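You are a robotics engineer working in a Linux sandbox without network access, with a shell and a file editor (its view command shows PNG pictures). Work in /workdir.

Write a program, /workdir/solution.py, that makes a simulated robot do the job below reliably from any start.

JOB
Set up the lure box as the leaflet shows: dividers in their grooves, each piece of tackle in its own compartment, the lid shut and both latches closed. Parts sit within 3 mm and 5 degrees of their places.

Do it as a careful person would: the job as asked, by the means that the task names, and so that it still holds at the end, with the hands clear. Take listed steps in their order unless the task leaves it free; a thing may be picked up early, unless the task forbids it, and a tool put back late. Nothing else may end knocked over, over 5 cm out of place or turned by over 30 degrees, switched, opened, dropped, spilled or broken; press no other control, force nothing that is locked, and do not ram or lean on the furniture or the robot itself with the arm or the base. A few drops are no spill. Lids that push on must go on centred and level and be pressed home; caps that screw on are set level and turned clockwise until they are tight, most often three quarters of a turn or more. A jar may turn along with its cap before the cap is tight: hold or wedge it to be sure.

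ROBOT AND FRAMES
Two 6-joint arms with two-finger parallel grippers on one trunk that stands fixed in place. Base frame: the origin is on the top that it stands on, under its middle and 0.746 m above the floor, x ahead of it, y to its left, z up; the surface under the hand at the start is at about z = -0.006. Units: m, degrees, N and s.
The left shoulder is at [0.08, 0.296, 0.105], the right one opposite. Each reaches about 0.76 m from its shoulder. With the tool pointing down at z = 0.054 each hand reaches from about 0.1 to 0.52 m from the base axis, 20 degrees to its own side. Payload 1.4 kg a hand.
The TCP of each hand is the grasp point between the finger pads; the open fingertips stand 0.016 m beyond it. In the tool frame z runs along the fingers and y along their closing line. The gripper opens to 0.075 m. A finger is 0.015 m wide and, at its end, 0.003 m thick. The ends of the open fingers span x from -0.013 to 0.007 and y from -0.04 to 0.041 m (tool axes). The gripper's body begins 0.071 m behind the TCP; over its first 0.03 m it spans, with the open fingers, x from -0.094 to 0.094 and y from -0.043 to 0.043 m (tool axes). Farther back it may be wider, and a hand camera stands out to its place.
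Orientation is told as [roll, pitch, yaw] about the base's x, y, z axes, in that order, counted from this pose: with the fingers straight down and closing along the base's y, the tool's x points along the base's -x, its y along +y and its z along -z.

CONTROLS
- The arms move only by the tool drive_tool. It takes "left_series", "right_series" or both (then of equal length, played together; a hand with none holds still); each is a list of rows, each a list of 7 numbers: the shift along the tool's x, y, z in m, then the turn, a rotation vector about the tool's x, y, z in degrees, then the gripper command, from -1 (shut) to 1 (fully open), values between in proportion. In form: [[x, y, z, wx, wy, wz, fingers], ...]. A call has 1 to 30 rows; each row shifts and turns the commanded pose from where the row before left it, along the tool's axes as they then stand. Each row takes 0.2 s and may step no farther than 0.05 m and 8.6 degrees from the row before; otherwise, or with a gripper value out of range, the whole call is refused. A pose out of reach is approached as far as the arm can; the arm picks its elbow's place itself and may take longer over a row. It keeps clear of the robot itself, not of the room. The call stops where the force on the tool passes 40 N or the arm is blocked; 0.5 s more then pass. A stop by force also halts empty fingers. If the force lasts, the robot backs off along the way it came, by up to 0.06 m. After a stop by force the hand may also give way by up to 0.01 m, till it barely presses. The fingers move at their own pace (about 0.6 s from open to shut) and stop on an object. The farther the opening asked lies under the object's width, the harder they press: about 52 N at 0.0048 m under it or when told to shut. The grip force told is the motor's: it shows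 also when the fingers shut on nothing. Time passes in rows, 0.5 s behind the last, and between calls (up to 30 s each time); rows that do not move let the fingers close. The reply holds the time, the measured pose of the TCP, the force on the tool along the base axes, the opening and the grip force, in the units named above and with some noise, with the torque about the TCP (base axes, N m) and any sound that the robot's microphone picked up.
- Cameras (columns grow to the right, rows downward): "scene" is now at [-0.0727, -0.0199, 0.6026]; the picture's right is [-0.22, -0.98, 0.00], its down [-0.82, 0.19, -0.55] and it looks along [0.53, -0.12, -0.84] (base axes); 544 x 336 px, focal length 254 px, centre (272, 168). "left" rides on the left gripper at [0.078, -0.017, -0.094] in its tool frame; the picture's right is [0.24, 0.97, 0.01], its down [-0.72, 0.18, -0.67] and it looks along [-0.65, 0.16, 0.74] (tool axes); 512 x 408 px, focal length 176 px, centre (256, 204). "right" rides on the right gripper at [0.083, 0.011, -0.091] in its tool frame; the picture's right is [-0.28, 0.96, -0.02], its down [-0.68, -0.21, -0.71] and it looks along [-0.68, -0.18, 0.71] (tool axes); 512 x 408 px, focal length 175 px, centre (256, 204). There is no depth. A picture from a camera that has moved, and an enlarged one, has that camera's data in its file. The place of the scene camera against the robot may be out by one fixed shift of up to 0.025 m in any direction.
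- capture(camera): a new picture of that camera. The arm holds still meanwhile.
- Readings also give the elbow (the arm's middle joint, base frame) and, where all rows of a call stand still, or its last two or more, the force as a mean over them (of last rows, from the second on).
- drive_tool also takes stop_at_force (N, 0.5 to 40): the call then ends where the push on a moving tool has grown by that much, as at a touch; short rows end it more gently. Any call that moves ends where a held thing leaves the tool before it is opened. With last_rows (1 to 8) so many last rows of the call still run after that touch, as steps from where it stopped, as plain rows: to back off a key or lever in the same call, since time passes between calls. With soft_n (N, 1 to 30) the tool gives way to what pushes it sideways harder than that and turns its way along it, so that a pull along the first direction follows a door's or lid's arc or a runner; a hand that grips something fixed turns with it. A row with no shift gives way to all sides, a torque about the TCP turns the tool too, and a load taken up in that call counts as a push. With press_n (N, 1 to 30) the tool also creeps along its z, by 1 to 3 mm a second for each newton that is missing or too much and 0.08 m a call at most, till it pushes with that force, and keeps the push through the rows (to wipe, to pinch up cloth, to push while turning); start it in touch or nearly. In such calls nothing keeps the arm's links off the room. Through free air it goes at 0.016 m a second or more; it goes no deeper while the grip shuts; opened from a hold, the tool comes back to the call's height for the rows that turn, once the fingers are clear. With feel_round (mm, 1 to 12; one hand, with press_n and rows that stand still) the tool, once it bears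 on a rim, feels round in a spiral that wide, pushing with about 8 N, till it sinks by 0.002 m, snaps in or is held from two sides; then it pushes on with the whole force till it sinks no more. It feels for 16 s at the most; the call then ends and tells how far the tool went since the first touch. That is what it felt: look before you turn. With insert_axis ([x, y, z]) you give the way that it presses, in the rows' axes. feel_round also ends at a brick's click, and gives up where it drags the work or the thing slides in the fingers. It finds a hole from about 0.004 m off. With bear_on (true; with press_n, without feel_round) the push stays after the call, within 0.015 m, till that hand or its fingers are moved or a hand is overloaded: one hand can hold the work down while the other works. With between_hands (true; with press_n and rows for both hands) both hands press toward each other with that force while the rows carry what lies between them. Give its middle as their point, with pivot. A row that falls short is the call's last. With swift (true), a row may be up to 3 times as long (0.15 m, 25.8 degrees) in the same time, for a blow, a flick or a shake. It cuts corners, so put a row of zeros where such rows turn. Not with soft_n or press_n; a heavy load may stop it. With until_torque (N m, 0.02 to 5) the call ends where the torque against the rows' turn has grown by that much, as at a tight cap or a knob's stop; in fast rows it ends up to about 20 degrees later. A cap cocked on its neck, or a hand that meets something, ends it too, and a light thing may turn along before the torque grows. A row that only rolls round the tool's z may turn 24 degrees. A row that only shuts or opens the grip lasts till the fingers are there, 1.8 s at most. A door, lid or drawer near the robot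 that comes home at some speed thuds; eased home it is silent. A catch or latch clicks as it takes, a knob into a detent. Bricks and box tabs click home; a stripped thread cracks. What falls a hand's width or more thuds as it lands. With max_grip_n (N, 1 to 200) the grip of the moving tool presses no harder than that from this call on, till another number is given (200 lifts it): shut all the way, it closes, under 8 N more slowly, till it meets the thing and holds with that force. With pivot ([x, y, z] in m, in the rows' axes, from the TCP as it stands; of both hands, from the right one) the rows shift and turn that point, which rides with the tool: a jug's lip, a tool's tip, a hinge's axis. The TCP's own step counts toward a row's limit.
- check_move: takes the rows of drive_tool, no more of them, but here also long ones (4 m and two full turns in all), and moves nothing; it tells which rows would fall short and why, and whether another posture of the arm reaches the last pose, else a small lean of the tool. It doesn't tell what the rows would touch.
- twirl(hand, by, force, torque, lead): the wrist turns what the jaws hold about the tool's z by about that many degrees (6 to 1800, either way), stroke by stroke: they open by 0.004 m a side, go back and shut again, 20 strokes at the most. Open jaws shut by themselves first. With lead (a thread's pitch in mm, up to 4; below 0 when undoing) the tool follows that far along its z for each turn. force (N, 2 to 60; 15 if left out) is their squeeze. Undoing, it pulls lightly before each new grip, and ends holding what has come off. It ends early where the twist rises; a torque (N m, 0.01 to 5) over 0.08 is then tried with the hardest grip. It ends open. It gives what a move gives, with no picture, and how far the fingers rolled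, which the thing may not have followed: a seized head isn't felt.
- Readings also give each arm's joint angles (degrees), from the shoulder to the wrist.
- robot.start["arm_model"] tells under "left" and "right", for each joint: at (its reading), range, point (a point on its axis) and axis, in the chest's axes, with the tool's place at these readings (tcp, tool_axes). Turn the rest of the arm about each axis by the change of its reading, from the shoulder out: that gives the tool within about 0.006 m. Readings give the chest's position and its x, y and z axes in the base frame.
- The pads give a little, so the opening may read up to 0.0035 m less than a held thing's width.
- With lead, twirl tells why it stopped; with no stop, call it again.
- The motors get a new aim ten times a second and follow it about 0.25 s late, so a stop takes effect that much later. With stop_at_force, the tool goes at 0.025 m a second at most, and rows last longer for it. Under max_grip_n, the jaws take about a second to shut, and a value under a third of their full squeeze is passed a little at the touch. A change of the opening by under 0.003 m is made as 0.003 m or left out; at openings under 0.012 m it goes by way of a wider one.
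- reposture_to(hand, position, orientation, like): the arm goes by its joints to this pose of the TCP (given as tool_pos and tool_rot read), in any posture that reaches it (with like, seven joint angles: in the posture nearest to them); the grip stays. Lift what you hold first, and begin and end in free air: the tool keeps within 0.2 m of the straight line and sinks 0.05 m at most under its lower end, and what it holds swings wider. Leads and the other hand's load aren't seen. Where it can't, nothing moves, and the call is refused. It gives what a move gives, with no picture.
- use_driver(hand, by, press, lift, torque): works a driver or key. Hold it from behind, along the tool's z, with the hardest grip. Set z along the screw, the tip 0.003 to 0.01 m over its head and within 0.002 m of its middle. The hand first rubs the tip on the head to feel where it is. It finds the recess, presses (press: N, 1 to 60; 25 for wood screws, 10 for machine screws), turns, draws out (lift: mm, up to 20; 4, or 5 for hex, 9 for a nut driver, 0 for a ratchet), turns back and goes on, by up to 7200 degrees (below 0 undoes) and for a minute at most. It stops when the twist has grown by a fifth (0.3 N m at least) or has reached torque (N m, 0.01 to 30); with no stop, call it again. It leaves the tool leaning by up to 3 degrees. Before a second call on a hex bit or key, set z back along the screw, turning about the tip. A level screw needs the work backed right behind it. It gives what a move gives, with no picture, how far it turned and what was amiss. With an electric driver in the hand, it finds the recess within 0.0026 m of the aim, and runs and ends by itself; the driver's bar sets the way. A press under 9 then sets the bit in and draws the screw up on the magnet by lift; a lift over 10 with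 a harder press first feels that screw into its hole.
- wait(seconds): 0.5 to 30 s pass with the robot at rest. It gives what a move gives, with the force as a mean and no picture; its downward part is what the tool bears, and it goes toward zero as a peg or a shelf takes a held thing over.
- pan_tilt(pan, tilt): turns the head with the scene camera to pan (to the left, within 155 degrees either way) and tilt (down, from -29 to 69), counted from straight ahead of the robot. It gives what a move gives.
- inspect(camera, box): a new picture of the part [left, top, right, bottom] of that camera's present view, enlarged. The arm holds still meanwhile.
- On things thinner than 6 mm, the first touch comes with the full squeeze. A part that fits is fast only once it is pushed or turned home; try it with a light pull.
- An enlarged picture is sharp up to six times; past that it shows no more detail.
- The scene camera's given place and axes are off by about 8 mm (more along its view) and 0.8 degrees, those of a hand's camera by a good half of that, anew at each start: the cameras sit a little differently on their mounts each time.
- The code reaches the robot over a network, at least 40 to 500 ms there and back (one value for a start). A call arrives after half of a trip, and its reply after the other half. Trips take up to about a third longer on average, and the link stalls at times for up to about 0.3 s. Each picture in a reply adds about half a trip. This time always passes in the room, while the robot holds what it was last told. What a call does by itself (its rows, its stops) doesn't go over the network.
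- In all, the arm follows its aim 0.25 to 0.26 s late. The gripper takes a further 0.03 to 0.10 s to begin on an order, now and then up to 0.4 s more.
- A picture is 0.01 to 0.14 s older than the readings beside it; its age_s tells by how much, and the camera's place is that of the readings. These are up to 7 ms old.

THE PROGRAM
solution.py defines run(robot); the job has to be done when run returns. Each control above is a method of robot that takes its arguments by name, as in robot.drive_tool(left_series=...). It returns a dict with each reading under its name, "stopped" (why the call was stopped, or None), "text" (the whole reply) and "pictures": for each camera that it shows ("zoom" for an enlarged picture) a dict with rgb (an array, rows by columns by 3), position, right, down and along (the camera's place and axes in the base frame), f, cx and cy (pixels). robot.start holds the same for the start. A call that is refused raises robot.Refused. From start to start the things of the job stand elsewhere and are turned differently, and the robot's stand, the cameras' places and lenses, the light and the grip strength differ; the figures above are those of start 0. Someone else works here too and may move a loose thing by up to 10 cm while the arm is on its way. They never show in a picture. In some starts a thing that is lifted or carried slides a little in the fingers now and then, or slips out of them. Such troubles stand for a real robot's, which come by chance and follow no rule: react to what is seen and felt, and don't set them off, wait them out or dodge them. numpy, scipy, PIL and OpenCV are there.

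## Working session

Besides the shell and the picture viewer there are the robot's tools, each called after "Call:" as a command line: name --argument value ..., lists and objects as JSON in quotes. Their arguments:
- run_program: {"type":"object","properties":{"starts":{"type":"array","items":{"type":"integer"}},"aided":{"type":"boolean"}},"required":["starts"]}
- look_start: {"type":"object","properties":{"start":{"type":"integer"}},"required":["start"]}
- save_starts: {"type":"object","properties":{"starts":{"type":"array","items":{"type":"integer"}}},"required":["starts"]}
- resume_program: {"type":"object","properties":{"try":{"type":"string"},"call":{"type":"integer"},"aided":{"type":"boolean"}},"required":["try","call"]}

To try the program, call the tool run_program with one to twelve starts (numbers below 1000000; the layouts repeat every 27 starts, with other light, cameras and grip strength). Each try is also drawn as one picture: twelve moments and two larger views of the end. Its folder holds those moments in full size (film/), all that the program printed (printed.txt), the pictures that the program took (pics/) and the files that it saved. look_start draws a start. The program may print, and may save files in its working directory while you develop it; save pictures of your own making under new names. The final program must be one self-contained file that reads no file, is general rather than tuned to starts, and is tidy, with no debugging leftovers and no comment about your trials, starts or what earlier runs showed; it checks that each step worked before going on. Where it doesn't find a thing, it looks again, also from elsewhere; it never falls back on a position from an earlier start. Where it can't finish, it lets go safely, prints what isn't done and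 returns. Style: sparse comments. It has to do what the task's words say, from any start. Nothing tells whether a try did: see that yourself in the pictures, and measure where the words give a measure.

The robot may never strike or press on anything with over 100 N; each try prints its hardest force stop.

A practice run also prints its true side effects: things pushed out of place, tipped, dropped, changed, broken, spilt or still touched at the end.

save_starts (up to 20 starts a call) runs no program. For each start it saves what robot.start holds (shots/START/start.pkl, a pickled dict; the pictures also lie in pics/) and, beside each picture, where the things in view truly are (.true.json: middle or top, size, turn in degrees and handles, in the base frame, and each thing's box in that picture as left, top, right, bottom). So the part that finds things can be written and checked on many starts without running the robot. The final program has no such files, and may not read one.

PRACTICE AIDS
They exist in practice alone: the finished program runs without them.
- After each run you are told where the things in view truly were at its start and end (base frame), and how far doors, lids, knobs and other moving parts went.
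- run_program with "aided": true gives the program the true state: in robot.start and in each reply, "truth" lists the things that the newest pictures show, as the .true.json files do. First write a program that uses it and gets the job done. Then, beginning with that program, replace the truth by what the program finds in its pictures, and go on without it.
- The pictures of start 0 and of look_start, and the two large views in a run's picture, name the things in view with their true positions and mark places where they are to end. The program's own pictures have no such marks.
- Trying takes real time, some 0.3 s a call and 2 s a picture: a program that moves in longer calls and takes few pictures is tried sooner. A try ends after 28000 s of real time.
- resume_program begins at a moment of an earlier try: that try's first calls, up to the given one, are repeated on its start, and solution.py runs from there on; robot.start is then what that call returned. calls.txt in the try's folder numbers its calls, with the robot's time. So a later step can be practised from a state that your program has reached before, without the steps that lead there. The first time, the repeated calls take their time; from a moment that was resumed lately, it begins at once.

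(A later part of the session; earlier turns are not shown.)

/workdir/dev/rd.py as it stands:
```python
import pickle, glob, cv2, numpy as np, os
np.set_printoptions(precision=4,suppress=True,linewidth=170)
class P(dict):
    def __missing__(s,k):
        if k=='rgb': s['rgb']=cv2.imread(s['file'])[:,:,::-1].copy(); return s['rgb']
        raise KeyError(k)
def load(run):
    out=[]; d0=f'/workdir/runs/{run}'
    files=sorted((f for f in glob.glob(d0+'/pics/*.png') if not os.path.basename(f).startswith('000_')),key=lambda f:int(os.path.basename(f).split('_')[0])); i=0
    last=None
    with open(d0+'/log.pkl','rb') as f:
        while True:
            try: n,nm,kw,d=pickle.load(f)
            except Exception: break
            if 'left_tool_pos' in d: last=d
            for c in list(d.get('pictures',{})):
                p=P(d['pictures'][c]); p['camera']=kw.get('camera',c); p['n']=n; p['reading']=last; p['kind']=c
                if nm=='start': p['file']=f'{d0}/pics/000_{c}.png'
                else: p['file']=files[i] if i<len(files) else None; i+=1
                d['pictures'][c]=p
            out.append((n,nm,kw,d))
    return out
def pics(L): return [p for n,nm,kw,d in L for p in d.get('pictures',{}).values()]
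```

Call:
run_program --starts '[302,307,420,421,422,423,424,425,426]' --aided true

```text
start 302: the program ran to its end; ended at 1933 s after 1113 calls; force stops 0; side effects: none; picture: runs/042_start302/film.png
truly, at the start (base frame, m): lure box middle [0.278, 0.109, 0.014], turned 99.0 degrees; divider middle [0.441, -0.135, 0.017], turned -4.0 degrees; divider middle [0.475, -0.137, 0.017], turned -4.0 degrees; divider middle [0.509, -0.14, 0.017], turned -4.0 degrees; divider middle [0.542, -0.142, 0.017], turned -4.0 degrees; divider middle [0.576, -0.145, 0.017], turned -4.0 degrees; divider middle [0.61, -0.148, 0.017], turned -4.0 degrees; round bobber middle [0.717, -0.149, 0.008], turned -128.0 degrees; split shot tub middle [0.428, -0.041, 0.005], turned 84.0 degrees; round bobber middle [0.219, -0.198, 0.008], turned 117.0 degrees; swivel tub middle [0.117, -0.18, 0.005], turned -101.0 degrees; leader spool middle [0.37, -0.236, 0.0], turned 12.0 degrees; small crankbait middle [0.006, 0.134, 0.0], turned -82.0 degrees; small crankbait middle [0.293, -0.129, 0.0], turned -16.0 degrees; small crankbait middle [0.105, -0.105, 0.0], turned 99.0 degrees; right lure box latch middle [0.368, 0.199, 0.019], turned to 70.0 degrees (shut 0.0, open 70.0)
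truly, at the end (base frame, m): lure box middle [0.279, 0.101, 0.014], turned 98.0 degrees; divider middle [0.329, 0.019, 0.015], turned -82.0 degrees; divider middle [0.323, 0.062, 0.015], turned -82.0 degrees; divider middle [0.317, 0.106, 0.015], turned -82.0 degrees; divider middle [0.311, 0.15, 0.015], turned -82.0 degrees; divider middle [0.241, 0.051, 0.015], turned 98.0 degrees; divider middle [0.229, 0.139, 0.015], turned 98.0 degrees; round bobber middle [0.333, -0.003, 0.012], turned -13.0 degrees; split shot tub middle [0.326, 0.04, 0.009], turned -179.0 degrees; round bobber middle [0.321, 0.085, 0.012], turned -145.0 degrees; swivel tub middle [0.314, 0.128, 0.009], turned -19.0 degrees; leader spool middle [0.307, 0.195, 0.004], turned -7.0 degrees; small crankbait middle [0.25, 0.006, 0.004], turned 97.0 degrees; small crankbait middle [0.235, 0.095, 0.004], turned 98.0 degrees; small crankbait middle [0.224, 0.187, 0.004], turned 95.0 degrees; right lure box latch middle [0.354, 0.187, 0.031], turned to -0.0 degrees (shut 0.0, open 70.0)
truly, parts that move: right lure box latch turns from 0 (shut) to 70 (open) degrees: 70 at the start, -0 to 70 on the way, -0 at the end; lure box lid turns from 0 (shut) to 130 (open) degrees: 130 at the start, 68 to 130 on the way, 68 at the end; left lure box latch turns from 0 (shut) to 70 (open) degrees: 70 at the start, -0 to 70 on the way, -0 at the end
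END 2078 416 340

start 307: the program ran to its end; ended at 1261 s after 794 calls; force stops 0; side effects: none; picture: runs/042_start307/film.png
truly, at the start (base frame, m): lure box middle [0.332, -0.058, 0.02], turned -45.0 degrees; divider middle [0.398, -0.317, 0.023], turned -8.0 degrees; divider middle [0.431, -0.322, 0.023], turned -8.0 degrees; divider middle [0.465, -0.327, 0.023], turned -8.0 degrees; divider middle [0.499, -0.332, 0.023], turned -8.0 degrees; divider middle [0.532, -0.336, 0.023], turned -8.0 degrees; divider middle [0.566, -0.341, 0.023], turned -8.0 degrees; split shot tub middle [0.499, -0.202, 0.012], turned -178.0 degrees; round bobber middle [0.652, -0.364, 0.015], turned 139.0 degrees; swivel tub middle [0.296, -0.335, 0.012], turned -121.0 degrees; leader spool middle [0.174, -0.187, 0.007], turned 37.0 degrees; small crankbait middle [0.038, -0.096, 0.007], turned 31.0 degrees; small crankbait middle [0.216, 0.207, 0.007], turned 123.0 degrees; small crankbait middle [0.18, 0.101, 0.007], turned 47.0 degrees; divider block middle [0.481, -0.329, 0.007], turned -8.0 degrees; right lure box latch middle [0.313, -0.184, 0.026], turned to 70.0 degrees (shut 0.0, open 70.0)
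truly, at the end (base frame, m): lure box middle [0.331, -0.056, 0.02], turned -45.0 degrees; divider middle [0.272, -0.052, 0.021], turned -45.0 degrees; divider middle [0.241, -0.022, 0.021], turned -45.0 degrees; divider middle [0.304, -0.084, 0.021], turned 135.0 degrees; divider middle [0.335, -0.115, 0.021], turned 135.0 degrees; divider middle [0.331, 0.006, 0.021], turned -45.0 degrees; divider middle [0.394, -0.055, 0.021], turned -45.0 degrees; round bobber middle [0.224, -0.006, 0.019], turned -12.0 degrees; split shot tub middle [0.256, -0.036, 0.016], turned 137.0 degrees; round bobber middle [0.288, -0.07, 0.019], turned 123.0 degrees; swivel tub middle [0.32, -0.098, 0.016], turned -166.0 degrees; leader spool middle [0.367, -0.145, 0.011], turned 82.0 degrees; small crankbait middle [0.299, 0.036, 0.011], turned -44.0 degrees; small crankbait middle [0.362, -0.025, 0.011], turned -44.0 degrees; small crankbait middle [0.426, -0.09, 0.011], turned -47.0 degrees
truly, parts that move: right lure box latch turns from 0 (shut) to 70 (open) degrees: 70 at the start, -0 to 70 on the way, -0 at the end; lure box lid turns from 0 (shut) to 130 (open) degrees: 130 at the start, 92.5 to 130 on the way, 92.5 at the end; left lure box latch turns from 0 (shut) to 70 (open) degrees: 70 at the start, 0 to 70 on the way, -0 at the end
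END 1408 177 326

start 420: the program ran to its end; ended at 1136 s after 746 calls; force stops 0; side effects: none; picture: runs/042_start420/film.png
truly, at the start (base frame, m): lure box middle [0.332, -0.118, 0.022], turned -38.0 degrees; divider middle [0.422, -0.283, 0.025], turned -31.0 degrees; divider middle [0.451, -0.3, 0.025], turned -31.0 degrees; divider middle [0.48, -0.318, 0.025], turned -31.0 degrees; divider middle [0.509, -0.336, 0.025], turned -31.0 degrees; divider middle [0.538, -0.353, 0.025], turned -31.0 degrees; divider middle [0.567, -0.371, 0.025], turned -31.0 degrees; round bobber middle [0.223, -0.231, 0.016], turned -156.0 degrees; split shot tub middle [0.127, 0.075, 0.013], turned -57.0 degrees; round bobber middle [0.147, -0.239, 0.016], turned -139.0 degrees; swivel tub middle [0.537, -0.235, 0.013], turned -10.0 degrees; leader spool middle [0.427, -0.527, 0.008], turned 37.0 degrees; small crankbait middle [0.361, 0.073, 0.008], turned 115.0 degrees; small crankbait middle [0.175, 0.166, 0.008], turned -122.0 degrees; small crankbait middle [0.091, -0.15, 0.008], turned -87.0 degrees; right lure box latch middle [0.329, -0.245, 0.028], turned to 70.0 degrees (shut 0.0, open 70.0)
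truly, at the end (base frame, m): lure box middle [0.327, -0.107, 0.022], turned -37.0 degrees; divider middle [0.234, -0.085, 0.023], turned -37.0 degrees; divider middle [0.269, -0.111, 0.023], turned -37.0 degrees; divider middle [0.304, -0.138, 0.023], turned -37.0 degrees; divider middle [0.339, -0.164, 0.023], turned -37.0 degrees; divider middle [0.32, -0.045, 0.023], turned -37.0 degrees; divider middle [0.389, -0.097, 0.023], turned -37.0 degrees; round bobber middle [0.216, -0.073, 0.02], turned 166.0 degrees; split shot tub middle [0.251, -0.098, 0.017], turned -95.0 degrees; round bobber middle [0.287, -0.124, 0.02], turned -117.0 degrees; swivel tub middle [0.321, -0.152, 0.017], turned -48.0 degrees; leader spool middle [0.375, -0.191, 0.012], turned 29.0 degrees; small crankbait middle [0.283, -0.02, 0.012], turned -36.0 degrees; small crankbait middle [0.354, -0.073, 0.012], turned -37.0 degrees; small crankbait middle [0.422, -0.127, 0.012], turned -36.0 degrees
truly, parts that move: right lure box latch turns from 0 (shut) to 70 (open) degrees: 70 at the start, -0 to 70 on the way, -0 at the end; lure box lid turns from 0 (shut) to 130 (open) degrees: 130 at the start, 92.7 to 130 on the way, 92.7 at the end; left lure box latch turns from 0 (shut) to 70 (open) degrees: 70 at the start, -0 to 70 on the way, -0 at the end
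END 1355 182 329

start 421: the program ran to its end; ended at 1318 s after 827 calls; force stops 0; side effects: none; picture: runs/042_start421/film.png
truly, at the start (base frame, m): lure box middle [0.314, -0.123, 0.021], turned -63.0 degrees; divider middle [0.227, -0.36, 0.023], turned -88.0 degrees; divider middle [0.242, -0.393, 0.024], turned -88.0 degrees; divider middle [0.244, -0.427, 0.024], turned -88.0 degrees; divider middle [0.245, -0.461, 0.024], turned -88.0 degrees; divider middle [0.262, -0.494, 0.024], turned -89.0 degrees; divider middle [0.247, -0.529, 0.024], turned -88.0 degrees; round bobber middle [0.044, -0.085, 0.015], turned -6.0 degrees; split shot tub middle [0.389, -0.494, 0.012], turned -177.0 degrees; round bobber middle [0.189, -0.185, 0.015], turned -149.0 degrees; swivel tub middle [0.436, -0.277, 0.012], turned 96.0 degrees; leader spool middle [0.52, -0.49, 0.007], turned -42.0 degrees; small crankbait middle [0.165, 0.09, 0.007], turned -20.0 degrees; small crankbait middle [0.275, 0.15, 0.007], turned 28.0 degrees; small crankbait middle [0.063, 0.14, 0.007], turned -164.0 degrees; divider block middle [0.244, -0.443, 0.007], turned -88.0 degrees
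truly, at the end (base frame, m): lure box middle [0.315, -0.123, 0.021], turned -63.0 degrees; divider middle [0.301, -0.181, 0.022], turned -63.0 degrees; divider middle [0.281, -0.141, 0.022], turned -63.0 degrees; divider middle [0.335, -0.064, 0.022], turned -63.0 degrees; divider middle [0.261, -0.102, 0.022], turned -62.0 degrees; divider middle [0.376, -0.142, 0.022], turned -63.0 degrees; divider middle [0.24, -0.063, 0.022], turned -63.0 degrees; round bobber middle [0.231, -0.044, 0.019], turned -9.0 degrees; split shot tub middle [0.251, -0.083, 0.016], turned -60.0 degrees; round bobber middle [0.271, -0.123, 0.019], turned 148.0 degrees; swivel tub middle [0.291, -0.161, 0.016], turned 33.0 degrees; leader spool middle [0.323, -0.219, 0.011], turned -15.0 degrees; small crankbait middle [0.314, -0.026, 0.011], turned -61.0 degrees; small crankbait middle [0.353, -0.102, 0.011], turned -62.0 degrees; small crankbait middle [0.395, -0.181, 0.011], turned -61.0 degrees; pine post middle [-0.119, -0.832, 0.015], turned -141.0 degrees
truly, parts that move: right lure box latch turns from 0 (shut) to 70 (open) degrees: 70 at the start, -0 to 70 on the way, -0 at the end; left lure box latch turns from 0 (shut) to 70 (open) degrees: 70 at the start, -0 to 70 on the way, -0 at the end; lure box lid turns from 0 (shut) to 130 (open) degrees: 130 at the start, -0 to 130 on the way, -0 at the end
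END 1540 256 353

start 422: the program ran to its end; ended at 1210 s after 759 calls; force stops 0; side effects: none; picture: runs/042_start422/film.png
truly, at the start (base frame, m): lure box middle [0.427, -0.153, 0.015], turned -35.0 degrees; divider middle [0.547, -0.318, 0.018], turned -59.0 degrees; divider middle [0.565, -0.347, 0.018], turned -59.0 degrees; divider middle [0.582, -0.376, 0.018], turned -59.0 degrees; divider middle [0.6, -0.405, 0.018], turned -59.0 degrees; divider middle [0.617, -0.434, 0.018], turned -59.0 degrees; divider middle [0.635, -0.463, 0.018], turned -59.0 degrees; round bobber middle [0.358, -0.334, 0.009], turned -66.0 degrees; split shot tub middle [0.628, -0.214, 0.006], turned -109.0 degrees; round bobber middle [0.632, -0.304, 0.009], turned -78.0 degrees; swivel tub middle [0.112, -0.038, 0.006], turned -148.0 degrees; leader spool middle [0.723, -0.367, 0.001], turned -51.0 degrees; small crankbait middle [0.295, 0.037, 0.001], turned -35.0 degrees; small crankbait middle [0.183, 0.03, 0.001], turned -118.0 degrees; small crankbait middle [0.17, -0.16, 0.001], turned 86.0 degrees; lure box lid middle [0.512, -0.033, 0.104], turned to 130.0 degrees (shut 0.0, open 130.0)
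truly, at the end (base frame, m): lure box middle [0.428, -0.15, 0.015], turned -36.0 degrees; divider middle [0.334, -0.131, 0.016], turned -35.0 degrees; divider middle [0.37, -0.156, 0.016], turned -36.0 degrees; divider middle [0.406, -0.182, 0.016], turned -36.0 degrees; divider middle [0.442, -0.208, 0.016], turned -36.0 degrees; divider middle [0.418, -0.089, 0.016], turned -36.0 degrees; divider middle [0.49, -0.14, 0.016], turned -35.0 degrees; round bobber middle [0.316, -0.118, 0.013], turned -101.0 degrees; split shot tub middle [0.352, -0.143, 0.01], turned -159.0 degrees; round bobber middle [0.387, -0.169, 0.013], turned -142.0 degrees; swivel tub middle [0.425, -0.196, 0.01], turned 132.0 degrees; leader spool middle [0.478, -0.232, 0.005], turned -42.0 degrees; small crankbait middle [0.383, -0.066, 0.005], turned -36.0 degrees; small crankbait middle [0.453, -0.116, 0.005], turned -35.0 degrees; small crankbait middle [0.526, -0.166, 0.005], turned -36.0 degrees
truly, parts that move: lure box lid turns from 0 (shut) to 130 (open) degrees: 130 at the start, 89.4 to 130 on the way, 89.4 at the end; right lure box latch turns from 0 (shut) to 70 (open) degrees: 70 at the start, -0 to 70 on the way, -0 at the end; left lure box latch turns from 0 (shut) to 70 (open) degrees: 70 at the start, -0 to 70 on the way, -0 at the end
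END 1357 225 328

start 423: the program ran to its end; ended at 1159 s after 617 calls; force stops 0; side effects: none; picture: runs/042_start423/film.png
truly, at the start (base frame, m): lure box middle [0.322, -0.122, 0.019], turned -31.0 degrees; divider middle [0.44, -0.276, 0.022], turned -32.0 degrees; divider middle [0.469, -0.294, 0.022], turned -32.0 degrees; divider middle [0.498, -0.312, 0.022], turned -32.0 degrees; divider middle [0.527, -0.33, 0.022], turned -32.0 degrees; divider middle [0.556, -0.348, 0.022], turned -32.0 degrees; divider middle [0.588, -0.357, 0.022], turned -32.0 degrees; round bobber middle [0.577, -0.271, 0.014], turned -55.0 degrees; split shot tub middle [0.153, -0.18, 0.011], turned -27.0 degrees; round bobber middle [0.507, -0.202, 0.014], turned -48.0 degrees; swivel tub middle [0.561, -0.191, 0.011], turned 6.0 degrees; leader spool middle [0.461, -0.468, 0.006], turned -102.0 degrees; small crankbait middle [0.158, 0.064, 0.006], turned 6.0 degrees; small crankbait middle [0.06, -0.109, 0.006], turned -95.0 degrees; small crankbait middle [0.198, 0.121, 0.006], turned -41.0 degrees; right lure box latch middle [0.334, -0.249, 0.025], turned to 70.0 degrees (shut 0.0, open 70.0)
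truly, at the end (base frame, m): lure box middle [0.321, -0.122, 0.019], turned -31.0 degrees; divider middle [0.226, -0.109, 0.02], turned -31.0 degrees; divider middle [0.264, -0.132, 0.02], turned -31.0 degrees; divider middle [0.301, -0.155, 0.02], turned -31.0 degrees; divider middle [0.307, -0.061, 0.02], turned -31.0 degrees; divider middle [0.34, -0.178, 0.02], turned 149.0 degrees; divider middle [0.383, -0.106, 0.02], turned -31.0 degrees; round bobber middle [0.208, -0.097, 0.018], turned -86.0 degrees; split shot tub middle [0.246, -0.12, 0.015], turned -58.0 degrees; round bobber middle [0.284, -0.143, 0.018], turned -78.0 degrees; swivel tub middle [0.32, -0.167, 0.015], turned -23.0 degrees; leader spool middle [0.377, -0.2, 0.01], turned -103.0 degrees; small crankbait middle [0.269, -0.041, 0.01], turned -29.0 degrees; small crankbait middle [0.344, -0.086, 0.01], turned -31.0 degrees; small crankbait middle [0.419, -0.13, 0.01], turned -29.0 degrees
truly, parts that move: right lure box latch turns from 0 (shut) to 70 (open) degrees: 70 at the start, -0 to 70 on the way, -0 at the end; lure box lid turns from 0 (shut) to 130 (open) degrees: 130 at the start, 57.6 to 130 on the way, 57.6 at the end; left lure box latch turns from 0 (shut) to 70 (open) degrees: 70 at the start, -0 to 70 on the way, -0 at the end
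END 1215 118 351

start 424: the program ran to its end; ended at 1136 s after 657 calls; force stops 0; side effects: none; picture: runs/042_start424/film.png
truly, at the start (base frame, m): lure box middle [0.402, -0.096, 0.016], turned -41.0 degrees; divider middle [0.352, -0.399, 0.019], turned -14.0 degrees; divider middle [0.385, -0.407, 0.019], turned -14.0 degrees; divider middle [0.418, -0.416, 0.019], turned -14.0 degrees; divider middle [0.451, -0.425, 0.019], turned -14.0 degrees; divider middle [0.484, -0.433, 0.019], turned -14.0 degrees; divider middle [0.517, -0.441, 0.019], turned -14.0 degrees; round bobber middle [0.241, -0.28, 0.01], turned 146.0 degrees; split shot tub middle [0.583, -0.297, 0.007], turned 122.0 degrees; round bobber middle [0.246, -0.217, 0.01], turned 85.0 degrees; swivel tub middle [0.106, -0.151, 0.007], turned 3.0 degrees; leader spool middle [0.575, -0.367, 0.002], turned 2.0 degrees; small crankbait middle [0.129, 0.009, 0.002], turned -36.0 degrees; small crankbait middle [0.23, -0.156, 0.002], turned 16.0 degrees; small crankbait middle [0.221, 0.0, 0.002], turned -74.0 degrees; right lure box latch middle [0.392, -0.223, 0.022], turned to 70.0 degrees (shut 0.0, open 70.0)
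truly, at the end (base frame, m): lure box middle [0.403, -0.098, 0.016], turned -40.0 degrees; divider middle [0.378, -0.127, 0.017], turned -40.0 degrees; divider middle [0.412, -0.155, 0.017], turned -40.0 degrees; divider middle [0.311, -0.071, 0.017], turned -40.0 degrees; divider middle [0.344, -0.099, 0.017], turned 140.0 degrees; divider middle [0.398, -0.035, 0.017], turned 140.0 degrees; divider middle [0.466, -0.091, 0.017], turned 140.0 degrees; round bobber middle [0.292, -0.057, 0.014], turned -118.0 degrees; split shot tub middle [0.327, -0.085, 0.011], turned -99.0 degrees; round bobber middle [0.361, -0.115, 0.014], turned -136.0 degrees; swivel tub middle [0.395, -0.141, 0.011], turned -82.0 degrees; leader spool middle [0.447, -0.184, 0.006], turned 51.0 degrees; small crankbait middle [0.362, -0.008, 0.006], turned -39.0 degrees; small crankbait middle [0.432, -0.064, 0.006], turned -40.0 degrees; small crankbait middle [0.5, -0.122, 0.006], turned -40.0 degrees
truly, parts that move: right lure box latch turns from 0 (shut) to 70 (open) degrees: 70 at the start, 0 to 70 on the way, -0 at the end; lure box lid turns from 0 (shut) to 130 (open) degrees: 130 at the start, -0 to 130 on the way, -0 at the end; left lure box latch turns from 0 (shut) to 70 (open) degrees: 70 at the start, -0 to 70 on the way, -0 at the end
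END 1259 141 330

start 425: the program ran to its end; ended at 1133 s after 702 calls; force stops 0; side effects: none; picture: runs/042_start425/film.png
truly, at the start (base frame, m): lure box middle [0.412, -0.153, 0.015], turned -32.0 degrees; divider middle [0.38, -0.331, 0.018], turned -40.0 degrees; divider middle [0.407, -0.353, 0.018], turned -40.0 degrees; divider middle [0.433, -0.375, 0.018], turned -40.0 degrees; divider middle [0.459, -0.397, 0.018], turned -40.0 degrees; divider middle [0.484, -0.418, 0.018], turned -40.0 degrees; divider middle [0.511, -0.441, 0.018], turned -40.0 degrees; round bobber middle [0.242, 0.104, 0.009], turned 142.0 degrees; split shot tub middle [0.51, -0.565, 0.006], turned 133.0 degrees; round bobber middle [0.263, -0.265, 0.009], turned -63.0 degrees; swivel tub middle [0.648, -0.281, 0.006], turned 120.0 degrees; leader spool middle [0.716, -0.367, 0.001], turned 110.0 degrees; small crankbait middle [0.33, 0.075, 0.001], turned -116.0 degrees; small crankbait middle [0.199, -0.124, 0.001], turned 6.0 degrees; small crankbait middle [0.218, -0.339, 0.001], turned -140.0 degrees; lure box lid middle [0.489, -0.028, 0.103], turned to 130.0 degrees (shut 0.0, open 130.0)
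truly, at the end (base frame, m): lure box middle [0.415, -0.151, 0.015], turned -32.0 degrees; divider middle [0.432, -0.207, 0.016], turned -32.0 degrees; divider middle [0.394, -0.184, 0.016], turned -32.0 degrees; divider middle [0.319, -0.138, 0.016], turned -32.0 degrees; divider middle [0.357, -0.16, 0.016], turned -32.0 degrees; divider middle [0.401, -0.089, 0.016], turned -32.0 degrees; divider middle [0.476, -0.135, 0.016], turned -32.0 degrees; round bobber middle [0.299, -0.124, 0.013], turned 111.0 degrees; split shot tub middle [0.339, -0.149, 0.01], turned 102.0 degrees; round bobber middle [0.376, -0.172, 0.013], turned -95.0 degrees; swivel tub middle [0.413, -0.195, 0.01], turned 58.0 degrees; leader spool middle [0.47, -0.23, 0.005], turned 154.0 degrees; small crankbait middle [0.362, -0.067, 0.005], turned -31.0 degrees; small crankbait middle [0.438, -0.114, 0.005], turned -30.0 degrees; small crankbait middle [0.513, -0.159, 0.005], turned -31.0 degrees
truly, parts that move: lure box lid turns from 0 (shut) to 130 (open) degrees: 130 at the start, 91.4 to 130 on the way, 91.4 at the end; left lure box latch turns from 0 (shut) to 70 (open) degrees: 70 at the start, -0 to 70 on the way, -0 at the end; right lure box latch turns from 0 (shut) to 70 (open) degrees: 70 at the start, -0 to 70 on the way, -0 at the end
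END 1268 145 332

start 426: the program ran to its end; ended at 532 s after 335 calls; force stops 0; side effects: none; picture: runs/042_start426/film.png
truly, at the start (base frame, m): lure box middle [0.294, -0.147, 0.014], turned -54.0 degrees; divider middle [0.252, -0.384, 0.017], turned -54.0 degrees; divider middle [0.272, -0.411, 0.017], turned -54.0 degrees; divider middle [0.292, -0.439, 0.017], turned -54.0 degrees; divider middle [0.312, -0.467, 0.017], turned -54.0 degrees; divider middle [0.331, -0.494, 0.017], turned -54.0 degrees; divider middle [0.351, -0.522, 0.017], turned -54.0 degrees; round bobber middle [0.441, -0.255, 0.009], turned 104.0 degrees; split shot tub middle [0.478, -0.527, 0.006], turned -98.0 degrees; round bobber middle [0.202, -0.338, 0.009], turned -139.0 degrees; swivel tub middle [0.468, -0.41, 0.006], turned 105.0 degrees; leader spool middle [0.146, -0.208, 0.001], turned 175.0 degrees; small crankbait middle [0.336, 0.04, 0.001], turned -35.0 degrees; small crankbait middle [0.146, 0.035, 0.001], turned -51.0 degrees; small crankbait middle [0.064, 0.126, 0.001], turned -43.0 degrees; divider block middle [0.301, -0.452, 0.001], turned -54.0 degrees
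truly, at the end (base frame, m): lure box middle [0.292, -0.148, 0.014], turned -53.0 degrees; divider middle [0.287, -0.206, 0.015], turned -53.0 degrees; divider middle [0.235, -0.136, 0.015], turned 127.0 degrees; divider middle [0.354, -0.156, 0.015], turned -53.0 degrees; divider middle [0.302, -0.086, 0.015], turned 127.0 degrees; divider middle [0.261, -0.171, 0.015], turned 127.0 degrees; divider middle [0.209, -0.1, 0.015], turned -53.0 degrees; round bobber middle [0.196, -0.081, 0.013], turned -68.0 degrees; split shot tub middle [0.221, -0.118, 0.01], turned -151.0 degrees; round bobber middle [0.15, -0.412, 0.009], turned -112.0 degrees; swivel tub middle [0.468, -0.41, 0.006], turned 105.0 degrees; leader spool middle [0.146, -0.208, 0.001], turned 175.0 degrees; small crankbait middle [0.336, 0.04, 0.001], turned -35.0 degrees; small crankbait middle [0.146, 0.035, 0.001], turned -51.0 degrees; small crankbait middle [0.064, 0.126, 0.001], turned -43.0 degrees
truly, parts that move: right lure box latch turns from 0 (shut) to 70 (open) degrees: 70 at the start, 70 to 70 on the way, 70 at the end; lure box lid turns from 0 (shut) to 130 (open) degrees: 130 at the start, 130 to 130 on the way, 130 at the end; left lure box latch turns from 0 (shut) to 70 (open) degrees: 70 at the start, 70 to 70 on the way, 70 at the end
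Could not stow the yellow bobber: the yellow bobber is not where it was.
Not done: stow the yellow bobber; stow the swivel tub; stow the leader spool; stow the orange crankbait; stow the blue crankbait; stow the white crankbait; put the box back; put the divider block back; check the filled box; shut the lid; close the left latch; close the right latch.
END 651 101 336
```

```bash
cd /workdir; grep -n "== stow the yellow" runs/042_start426/out.txt; sed -n '/== stow the yellow/,$p' runs/042_start426/out.txt | cut -c1-220 | head -50; cd dev; python3 k18.py 042 | tail -30
```

```text
185:276 427 == stow the yellow bobber
276 427 == stow the yellow bobber
276 427 plan yellow bobber 14.000 9.814 12.151
278 434 go right [-17. -34. 140.  68. -13. -61.] 15 None
280 434 rolled 0.022 0.022 0.018 0.753
280 434 sight 0.020
280 434 rolled 0.783 0.564 0.000 40.769
280 434 found yellow bobber [ 0.159 -0.407 -0.001] -5.399 0.843 0.783
280 434 take yellow bobber 13.550 right (-15, 0, 0, 45) None moved [-43.5 -72.1   3.5  15.6 -37.7   0.7] est-truth [ 1.8 -3.1 -0.8] yaw 0.0 tilt 41
280 434 TROUBLE the yellow bobber is not where it was
280 434 plan yellow bobber 13.100 9.814 -inf
281 443 go right [-125.    0.   65.   75.    0.    0.] 2 None
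287 444 stopover 12.463 [ 0.4   -0.36  -0.005]
289 450 go right [-53. -26. 136.  72. -11. -71.] 2 None
291 450 rolled 0.627 0.535 0.538 41.562
291 450 sight 0.627
291 450 take yellow bobber 13.100 right (30, 0, 0, 15) None moved [ -9.   -9.9  12.5 -52.6  57.9   2.8] est-truth [2.2 0.2 0.7] yaw 0.0 tilt 41
291 450 TROUBLE the yellow bobber is not where it was
291 450 plan yellow bobber 10.760 9.814 10.728
293 457 go right [ -1. -18. 142.  75.  20. -66.] 10 None
295 457 rolled 0.675 0.675 0.525 9.284
295 457 sight 0.478
295 457 take yellow bobber 8.861 right (-15, 0, 0, 75) 7.515 moved [  4.2  10.    3.   42.6  -3.3 -45. ] est-truth [ 1.8 -1.3  0. ] yaw 0.0 tilt 41
295 457 TROUBLE the yellow bobber is not where it was
295 457 plan yellow bobber 14.000 9.814 12.151
297 465 go right [-57. -34. 140.  68. -13. -63.] 10 None
299 465 rolled 0.640 0.562 0.481 41.787
299 465 sight 0.640
299 465 take yellow bobber 13.550 right (-15, 0, 0, 60) 7.968 moved [  4.5  -9.2   4.6 -42.8   3.1  45.1] est-truth [2.5 0.2 0.3] yaw 0.0 tilt 41
299 465 TROUBLE the yellow bobber is not where it was
299 465 plan yellow bobber 10.760 9.814 10.904
301 472 go right [ -1. -18. 142.  75.  21. -65.] 10 None
303 472 rolled 0.666 0.666 0.548 8.540
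303 472 sight 0.467
303 472 take yellow bobber 9.020 right (-15, 0, 0, 75) 7.455 moved [  3.8   9.9   3.3  42.8  -3.1 -45.1] est-truth [ 1.7 -1.4  0. ] yaw 0.0 tilt 41
303 472 TROUBLE the yellow bobber is not where it was
303 472 plan yellow bobber 14.000 9.814 12.151
305 480 go right [-57. -34. 140.  68. -13. -63.] 10 None
307 480 rolled 0.649 0.565 0.487 41.603
307 480 sight 0.649
307 480 take yellow bobber 13.550 right (-15, 0, 0, 60) 8.107 moved [  4.5  -9.1   4.6 -42.6   3.1  45.1] est-truth [2.5 0.2 0.3] yaw 0.0 tilt 41
307 480 TROUBLE the yellow bobber is not where it was
307 480 plan yellow bobber 10.760 9.814 10.939
309 487 go right [ -1. -18. 142.  75.  20. -66.] 10 None
311 487 rolled 0.670 0.670 0.514 9.926
311 487 sight 0.472
311 487 take yellow bobber 9.052 right (-15, 0, 0, 75) 7.830 moved [  4.4   9.8   3.4  42.6  -3.1 -45.1] est-truth [ 2.2 -1.   0. ] yaw 0.0 tilt 41
311 487 TROUBLE the yellow bobber is not where it was
311 487 plan yellow bobber 14.000 9.814 12.151
313 494 go right [-57. -34. 140.  68. -13. -63.] 10 None
315 494 rolled 0.632 0.561 0.508 41.821
bobber first=True n=17 est-set sd [1.1 0.7] redo 0.24 seatE sd [1.1 0.5] heldE-seatE sd [1.3 0.4]  rest sd [0.8 0.8]
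tub first=True n=17 est-set sd [0.7 0.6] redo 0.18 seatE sd [0.8 0.5] heldE-seatE sd [0.8 0.5]  rest sd [0.6 0.8]
tub first=False n=3 est-set sd [0.1 0.4] redo 0.00 seatE sd [0.5 0.3]
spool first=True n=8 est-set sd [0.5 0.6] redo 0.00 seatE sd [0.6 0.6] heldE-seatE sd [0.7 1.3]  rest sd [0.9 0.8]
crankbait first=True n=24 est-set sd [1.4 0.7] redo 0.29 seatE sd [1.3 0.5] heldE-seatE sd [1.2 0.7]  rest sd [1.  0.8]
crankbait first=False n=9 est-set sd [0.5 0.5] redo 0.00 seatE sd [1.8 0.9]
```

```bash
cd /workdir; for r in runs/042_*; do echo $r; grep -h "TROUBLE\|LOST\|FAILED\|SLIDE\|BARRED" $r/out.txt | cut -c1-130 | head -20; done
```

```text
runs/042_start302
132 218 SLIDE box 4.967 [ -0.   0.   0.   0.   0. -15.] (-15, 0, 0, 0) 16.531 []
181 322 SLIDE rack 4.596 [-71.1 -55.4   0.    0.    0.  -45. ] (-15, 0, 0, 0) 10.431 []
225 422 SLIDE box 8.323 [-51.7  21.3   0.    0.    0.    0. ] (-8, 0, 0, 0) 16.752 []
580 971 TROUBLE there is no free way for the left arm
586 981 TROUBLE there is no free way for the left arm
633 1095 TROUBLE the orange crankbait is not where it was
734 1257 TROUBLE the white crankbait is not where it was
814 1404 SLIDE box 9.349 [ 43.  -22.1  -0.2   0.    0.   13. ] (0, 0, 0, 180) 16.940 []
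832 1448 SLIDE rack 10.000 [16.7 88.   0.4  0.   0.  43.8] (-15, 0, 0, 0) 10.431 []
868 1507 NO SLIDE box
874 1514 NO SLIDE rack
874 1514 TROUBLE the divider is out of reach
880 1525 NO SLIDE box
886 1532 NO SLIDE rack
886 1532 TROUBLE the divider is out of reach
892 1543 NO SLIDE box
898 1550 NO SLIDE rack
898 1550 TROUBLE the divider is out of reach
904 1561 NO SLIDE box
910 1568 NO SLIDE rack
runs/042_start307
220 323 SLIDE rack 9.100 [  0.   0.   0.   0.   0. -15.] (-8, 0, 0, 180) 10.687 []
422 640 TROUBLE the yellow bobber is not where it was
425 649 TROUBLE the yellow bobber is not where it was
428 658 TROUBLE the yellow bobber is not where it was
431 667 TROUBLE the yellow bobber is not where it was
434 676 TROUBLE the yellow bobber is not where it was
runs/042_start420
446 601 SLIDE box 8.323 [-23.8 -50.6   0.    0.    0.    0. ] (0, 0, 0, 0) 17.080 []
658 947 SLIDE box 8.661 [10.8 59.2 -1.3  0.   0.  -0. ] (0, 0, 0, 0) 17.080 []
runs/042_start421
294 410 BARRED right hand would fall short: row 1, 2, 3 (row 1: the arm would meet the robot's body; short by 0.007 m and 0.0 degr
297 410 BARRED right hand would fall short: row 1, 2, 3, 4, 5, 6, 7, 8 (row 1: the arm would meet the robot's body; short by 0.005
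299 415 BARRED right hand would fall short: row 1, 2 (row 1: the arm would meet the robot's body; short by 0.007 m and 1.0 degrees
299 415 TROUBLE the fingers did not get hold of the red bobber
561 803 TROUBLE the white crankbait is not where it was
577 826 NO SLIDE box
583 840 NO SLIDE rack
594 883 BARRED right hand would fall short: row 5 (row 5: the arm would meet the robot's body; short by 0.003 m and 0.0 degrees; n
597 887 TROUBLE the fingers did not get hold of the white crankbait
615 912 NO SLIDE box
621 926 NO SLIDE rack
653 1012 TROUBLE the white crankbait is not where it was
runs/042_start422
162 233 SLIDE rack 8.123 [ 4.7 55.7  0.   0.   0.   0. ] (-22, 0, 0, 180) 10.175 []
443 637 NO SLIDE box
449 664 NO SLIDE rack
571 883 TROUBLE the blue crankbait is not where it was
676 1035 SLIDE rack 9.800 [-11.6 -52.5  -0.    0.    0.   -1.4] (-22, 0, 0, 180) 10.175 []
runs/042_start423
runs/042_start424
202 343 SLIDE rack 9.250 [-24.1  -6.8   0.    0.    0.    0. ] (0, 0, 0, 0) 10.980 []
runs/042_start425
runs/042_start426
280 434 TROUBLE the yellow bobber is not where it was
291 450 TROUBLE the yellow bobber is not where it was
295 457 TROUBLE the yellow bobber is not where it was
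299 465 TROUBLE the yellow bobber is not where it was
303 472 TROUBLE the yellow bobber is not where it was
307 480 TROUBLE the yellow bobber is not where it was
311 487 TROUBLE the yellow bobber is not where it was
315 494 TROUBLE the yellow bobber is not where it was
319 502 TROUBLE the yellow bobber is not where it was
323 508 TROUBLE the yellow bobber is not where it was
327 516 TROUBLE the yellow bobber is not where it was
331 524 TROUBLE the yellow bobber is not where it was
331 524 FAILED stow the yellow bobber the yellow bobber is not where it was
```

```bash
cd /workdir; sed -n '/== stow the yellow/,/== stow the swivel/p' runs/042_start307/out.txt | grep -v " go \| box \| down " | cut -c1-170 | head -50; echo; sed -n '/== check the filled/,/== shut/p' runs/042_start302/out.txt | grep -v "NO SLIDE" | cut -c1-170 | head -24;  sed -n '/== check the filled/,$p' runs/042_start302/out.txt | grep "FAILED\|==" 
```

```text
360 539 == stow the yellow bobber
360 539 plan yellow bobber 12.920 9.586 -inf
368 554 stopover 12.260 [ 0.42 -0.46  0.  ]
372 563 sight 0.678
372 563 take yellow bobber 12.920 right (-36, 0, 0, 330) 12.920 moved [ 0.9 -3.6  0.1  0.   0.   0. ] est-truth [ 3.1 -2.4  0.1] yaw 0.0 tilt 0
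375 566 sight 0.524
375 566 take yellow bobber 12.920 right (-36, 0, 0, 330) 12.920 moved [-0.2  3.8  1.3  0.   0.   0. ] est-truth [0.3 0.1 1.4] yaw 0.0 tilt 0
379 574 gripped None 0.001 29.300 [0.8, 0.0, -0.2]
383 580 held 0.518 [-0.2 -0.   0.1  0.  -0.  -0. ] est-truth [ 0.1 -0.4  0.8] yaw 0.0 tilt 0
386 588 plan yellow bobber 14.000 9.586 11.899
389 591 sight 0.727
389 591 take yellow bobber 13.550 right (-15, 0, 0, 0) 13.550 moved [ 1.  -0.3  0.   0.   0.   0. ] est-truth [-0.1 -0.3  0. ] yaw 0.0 tilt 0
392 594 sight 0.717
392 594 take yellow bobber 13.550 right (-15, 0, 0, 0) 13.550 moved [-0.1 -0.  -0.   0.   0.   0. ] est-truth [-0.2 -0.4 -0. ] yaw 0.0 tilt 0
395 599 gripped None 0.001 29.300 [1.9, 0.0, 3.4]
402 608 held 0.425 [-0.1 -0.2  1.3  0.  -0.  -0. ] est-truth [-0.7  0.6  0.7] yaw 0.0 tilt 0
408 618 hover [-0.051 -1.713 43.815]
412 624 near [-0.155 -0.483  1.803]
415 627 set [-0.299 -0.397  1.485]
419 632 seat yellow bobber 0.574 [ 2.1 -1.5  0.1  0.   0.  -0. ] est-truth [1.  0.4 0.1] yaw 0.0 tilt 0
419 632 plan yellow bobber 10.958 9.586 11.640
422 640 seat yellow bobber 0.456 [-1.  -1.4  0.   0.   0.   0. ] est-truth [-2.2  0.5  0. ] yaw 0.0 tilt 0
422 640 take yellow bobber 10.958 right (-15, 0, 0, 180) 3.946 moved [-2.6  0.2 -0.1  0.   0.  -0.1] est-truth [-2.2  0.5  0. ] yaw 0.0 tilt 0
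422 640 TROUBLE the yellow bobber is not where it was
422 640 plan yellow bobber 11.019 9.586 11.646
425 649 seat yellow bobber 0.620 [ 2.3 -1.3  0.1  0.   0.   0. ] est-truth [0.9 0.7 0.1] yaw 0.0 tilt 0
425 649 take yellow bobber 11.019 right (-15, 0, 0, 0) 3.121 moved [ 3.9 -0.1  0.1  0.   0.  -0.3] est-truth [0.9 0.7 0.1] yaw 0.0 tilt 0
425 649 TROUBLE the yellow bobber is not where it was
425 649 plan yellow bobber 8.917 9.586 9.786
428 658 seat yellow bobber 0.452 [-1.3 -1.3  0.1  0.   0.   0. ] est-truth [-2.5  0.6  0.1] yaw 0.0 tilt 0
428 658 take yellow bobber 8.917 right (-15, 0, 0, 180) 3.214 moved [-3.1  0.3 -0.1  0.   0.   0.3] est-truth [-2.5  0.6  0.1] yaw 0.0 tilt 0
428 658 TROUBLE the yellow bobber is not where it was
428 658 plan yellow bobber 10.413 9.586 9.785
431 667 seat yellow bobber 0.611 [ 2.2 -1.6  0.1  0.   0.  -0. ] est-truth [0.9 0.4 0.1] yaw 0.0 tilt 0
431 667 take yellow bobber 8.913 right (-15, 0, 0, 0) 3.292 moved [ 3.1 -0.4 -0.   0.   0.  -0.2] est-truth [0.9 0.4 0.1] yaw 0.0 tilt 0
431 667 TROUBLE the yellow bobber is not where it was
431 667 plan yellow bobber 7.565 9.586 8.001
434 676 seat yellow bobber 0.466 [-1.5 -1.4  0.1  0.   0.  -0. ] est-truth [-2.8  0.5  0.1] yaw 0.0 tilt 0
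434 676 take yellow bobber 7.565 right (-15, 0, 0, 180) 2.598 moved [-3.5  0.2 -0.1  0.   0.   0.2] est-truth [-2.8  0.5  0.1] yaw 0.0 tilt 0
434 676 TROUBLE the yellow bobber is not where it was
434 676 plan yellow bobber 9.881 9.586 8.532
460 723 cal [0.667 0.632 0.627 0.596 0.628 0.587 0.67  0.67 ]
463 727 seat yellow bobber 0.636 [ 0.8 -1.3  0.1  0.   0.  -0. ] est-truth [-0.4  0.7  0.1] yaw 0.0 tilt 0
463 727 take yellow bobber 9.881 left (-15, 0, 0, 0) 7.230 moved [ 2.3  0.  -0.   0.   0.   0. ] est-truth [-0.4  0.7  0.1] yaw 0.0 tilt 0
463 727 == stow the swivel tub

844 1481 == check the filled box
845 1490 go right [ 80.  30.  57.  79.  25. -68.] 2 None
846 1490 box right 0.413 0.309 [ 0.1 -1.2  0.1  0.   0.  -0.1]
847 1490 seat divider 0.599 [ 1.7  0.8  0.5  0.3 -0.1  0.5] est-truth [1.  0.7 0. ] yaw 0.4 tilt 0
848 1490 seat divider 0.644 [ 0.3  0.2  0.8  0.1 -0.3  0.3] est-truth [ 0.4 -0.1  0.3] yaw 0.2 tilt 0
849 1490 seat divider 0.650 [ 0.   0.1 -0.5  0.4 -0.2  0.3] est-truth [ 0.1 -0.  -1. ] yaw 0.2 tilt 0
850 1490 seat divider 0.518 [ 2.1  0.6 -0.2  0.4  0.2  0.4] est-truth [ 1.   0.8 -0.7] yaw 0.3 tilt 0
851 1490 seat divider 0.747 [ 0.5  0.1  2.6  0.2 -0.4  0.2] est-truth [0.1 0.2 2.1] yaw 0.1 tilt 0
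852 1490 seat divider 0.502 [ 0.5  0.   3.5  0.  -0.1  0.2] est-truth [-0.3  0.2  3. ] yaw 0.1 tilt 0
853 1490 seat red bobber 0.697 [ 0.2 -0.3  0.   0.   0.   0. ] est-truth [-0.  -0.4  0. ] yaw 0.0 tilt 0
854 1490 seat split shot tub 0.682 [-0.3 -0.4 -0.   0.   0.   0. ] est-truth [-0.4 -0.4 -0. ] yaw 0.0 tilt 0
855 1490 seat yellow bobber 0.637 [ 1.  -0.8  0.   0.   0.  -0. ] est-truth [ 0.5 -0.7  0. ] yaw 0.0 tilt 0
856 1490 seat swivel tub 0.546 [ 1.8 -0.4 -0.   0.   0.   0. ] est-truth [ 0.9 -0.1 -0. ] yaw 0.0 tilt 0
857 1490 seat leader spool 0.317 [ 2.4 -1.6  0.   0.   0.  -0. ] est-truth [ 1.3 -1.1  0. ] yaw 0.0 tilt 0
858 1490 seat orange crankbait 0.541 [-1.8  1.6 -0.   0.   0.   0.8] est-truth [ 1.1  2.7 -0. ] yaw 0.7 tilt 0
859 1490 seat blue crankbait 0.561 [ 0.5  0.6 -0.   0.   0.   0.5] est-truth [ 1.6  2.1 -0. ] yaw 0.4 tilt 0
860 1490 seat white crankbait 0.463 [ 3.1  0.7  0.   0.   0.  -0.4] est-truth [3.4 2.4 0. ] yaw -0.5 tilt 0
860 1490 plan divider -inf -inf -inf
862 1506 go right [-125.    0.   65.   75.    0.    0.] 2 None
874 1514 TROUBLE the divider is out of reach
874 1514 plan divider -inf -inf -inf
886 1532 TROUBLE the divider is out of reach
886 1532 plan divider -inf -inf -inf
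898 1550 TROUBLE the divider is out of reach
844 1481 == check the filled box
1055 1786 == shut the lid
1061 1813 == close the left latch
1086 1875 == close the right latch
1109 1926 == move the hands clear
```

```bash
cd /workdir/dev; python3 v.py 042_start426 280 291 295 299; cat v.py | head -30
```

```text
"""v.py run call... : the pictures of these calls"""
import sys
from rd import *
import os
if os.path.exists('/tmp/a.png'): os.remove('/tmp/a.png')
def sheet(ims,w=480,h=380,per=3):
    out=[]
    for im in ims:
        k=min(w/im.shape[1],h/im.shape[0]); im=cv2.resize(im,None,fx=k,fy=k,interpolation=cv2.INTER_AREA); out.append(cv2.copyMakeBorder(im,0,h+1-im.shape[0],0,w+1-im.shape[1],0))
    out+=[out[0]*0]*(-len(out)%per if len(out)>per else 0)
    cv2.imwrite('/tmp/a.png',np.vstack([np.hstack(out[i:i+per]) for i in range(0,len(out),per)]))
if __name__=='__main__':
    ims=[]
    for a in sys.argv[1:]:
        if '_' in a: P={p['n']:p for p in pics(load(a))}; continue
        a=str(min(P,key=lambda n:abs(n-int(a)-.1))); im=cv2.imread(P[int(a)]['file']); im=(255*(im/255)**.75).astype('u1'); cv2.putText(im,a,(5,20),0,.6,(255,0,255),2); ims.append(im)
    sheet(ims)
```

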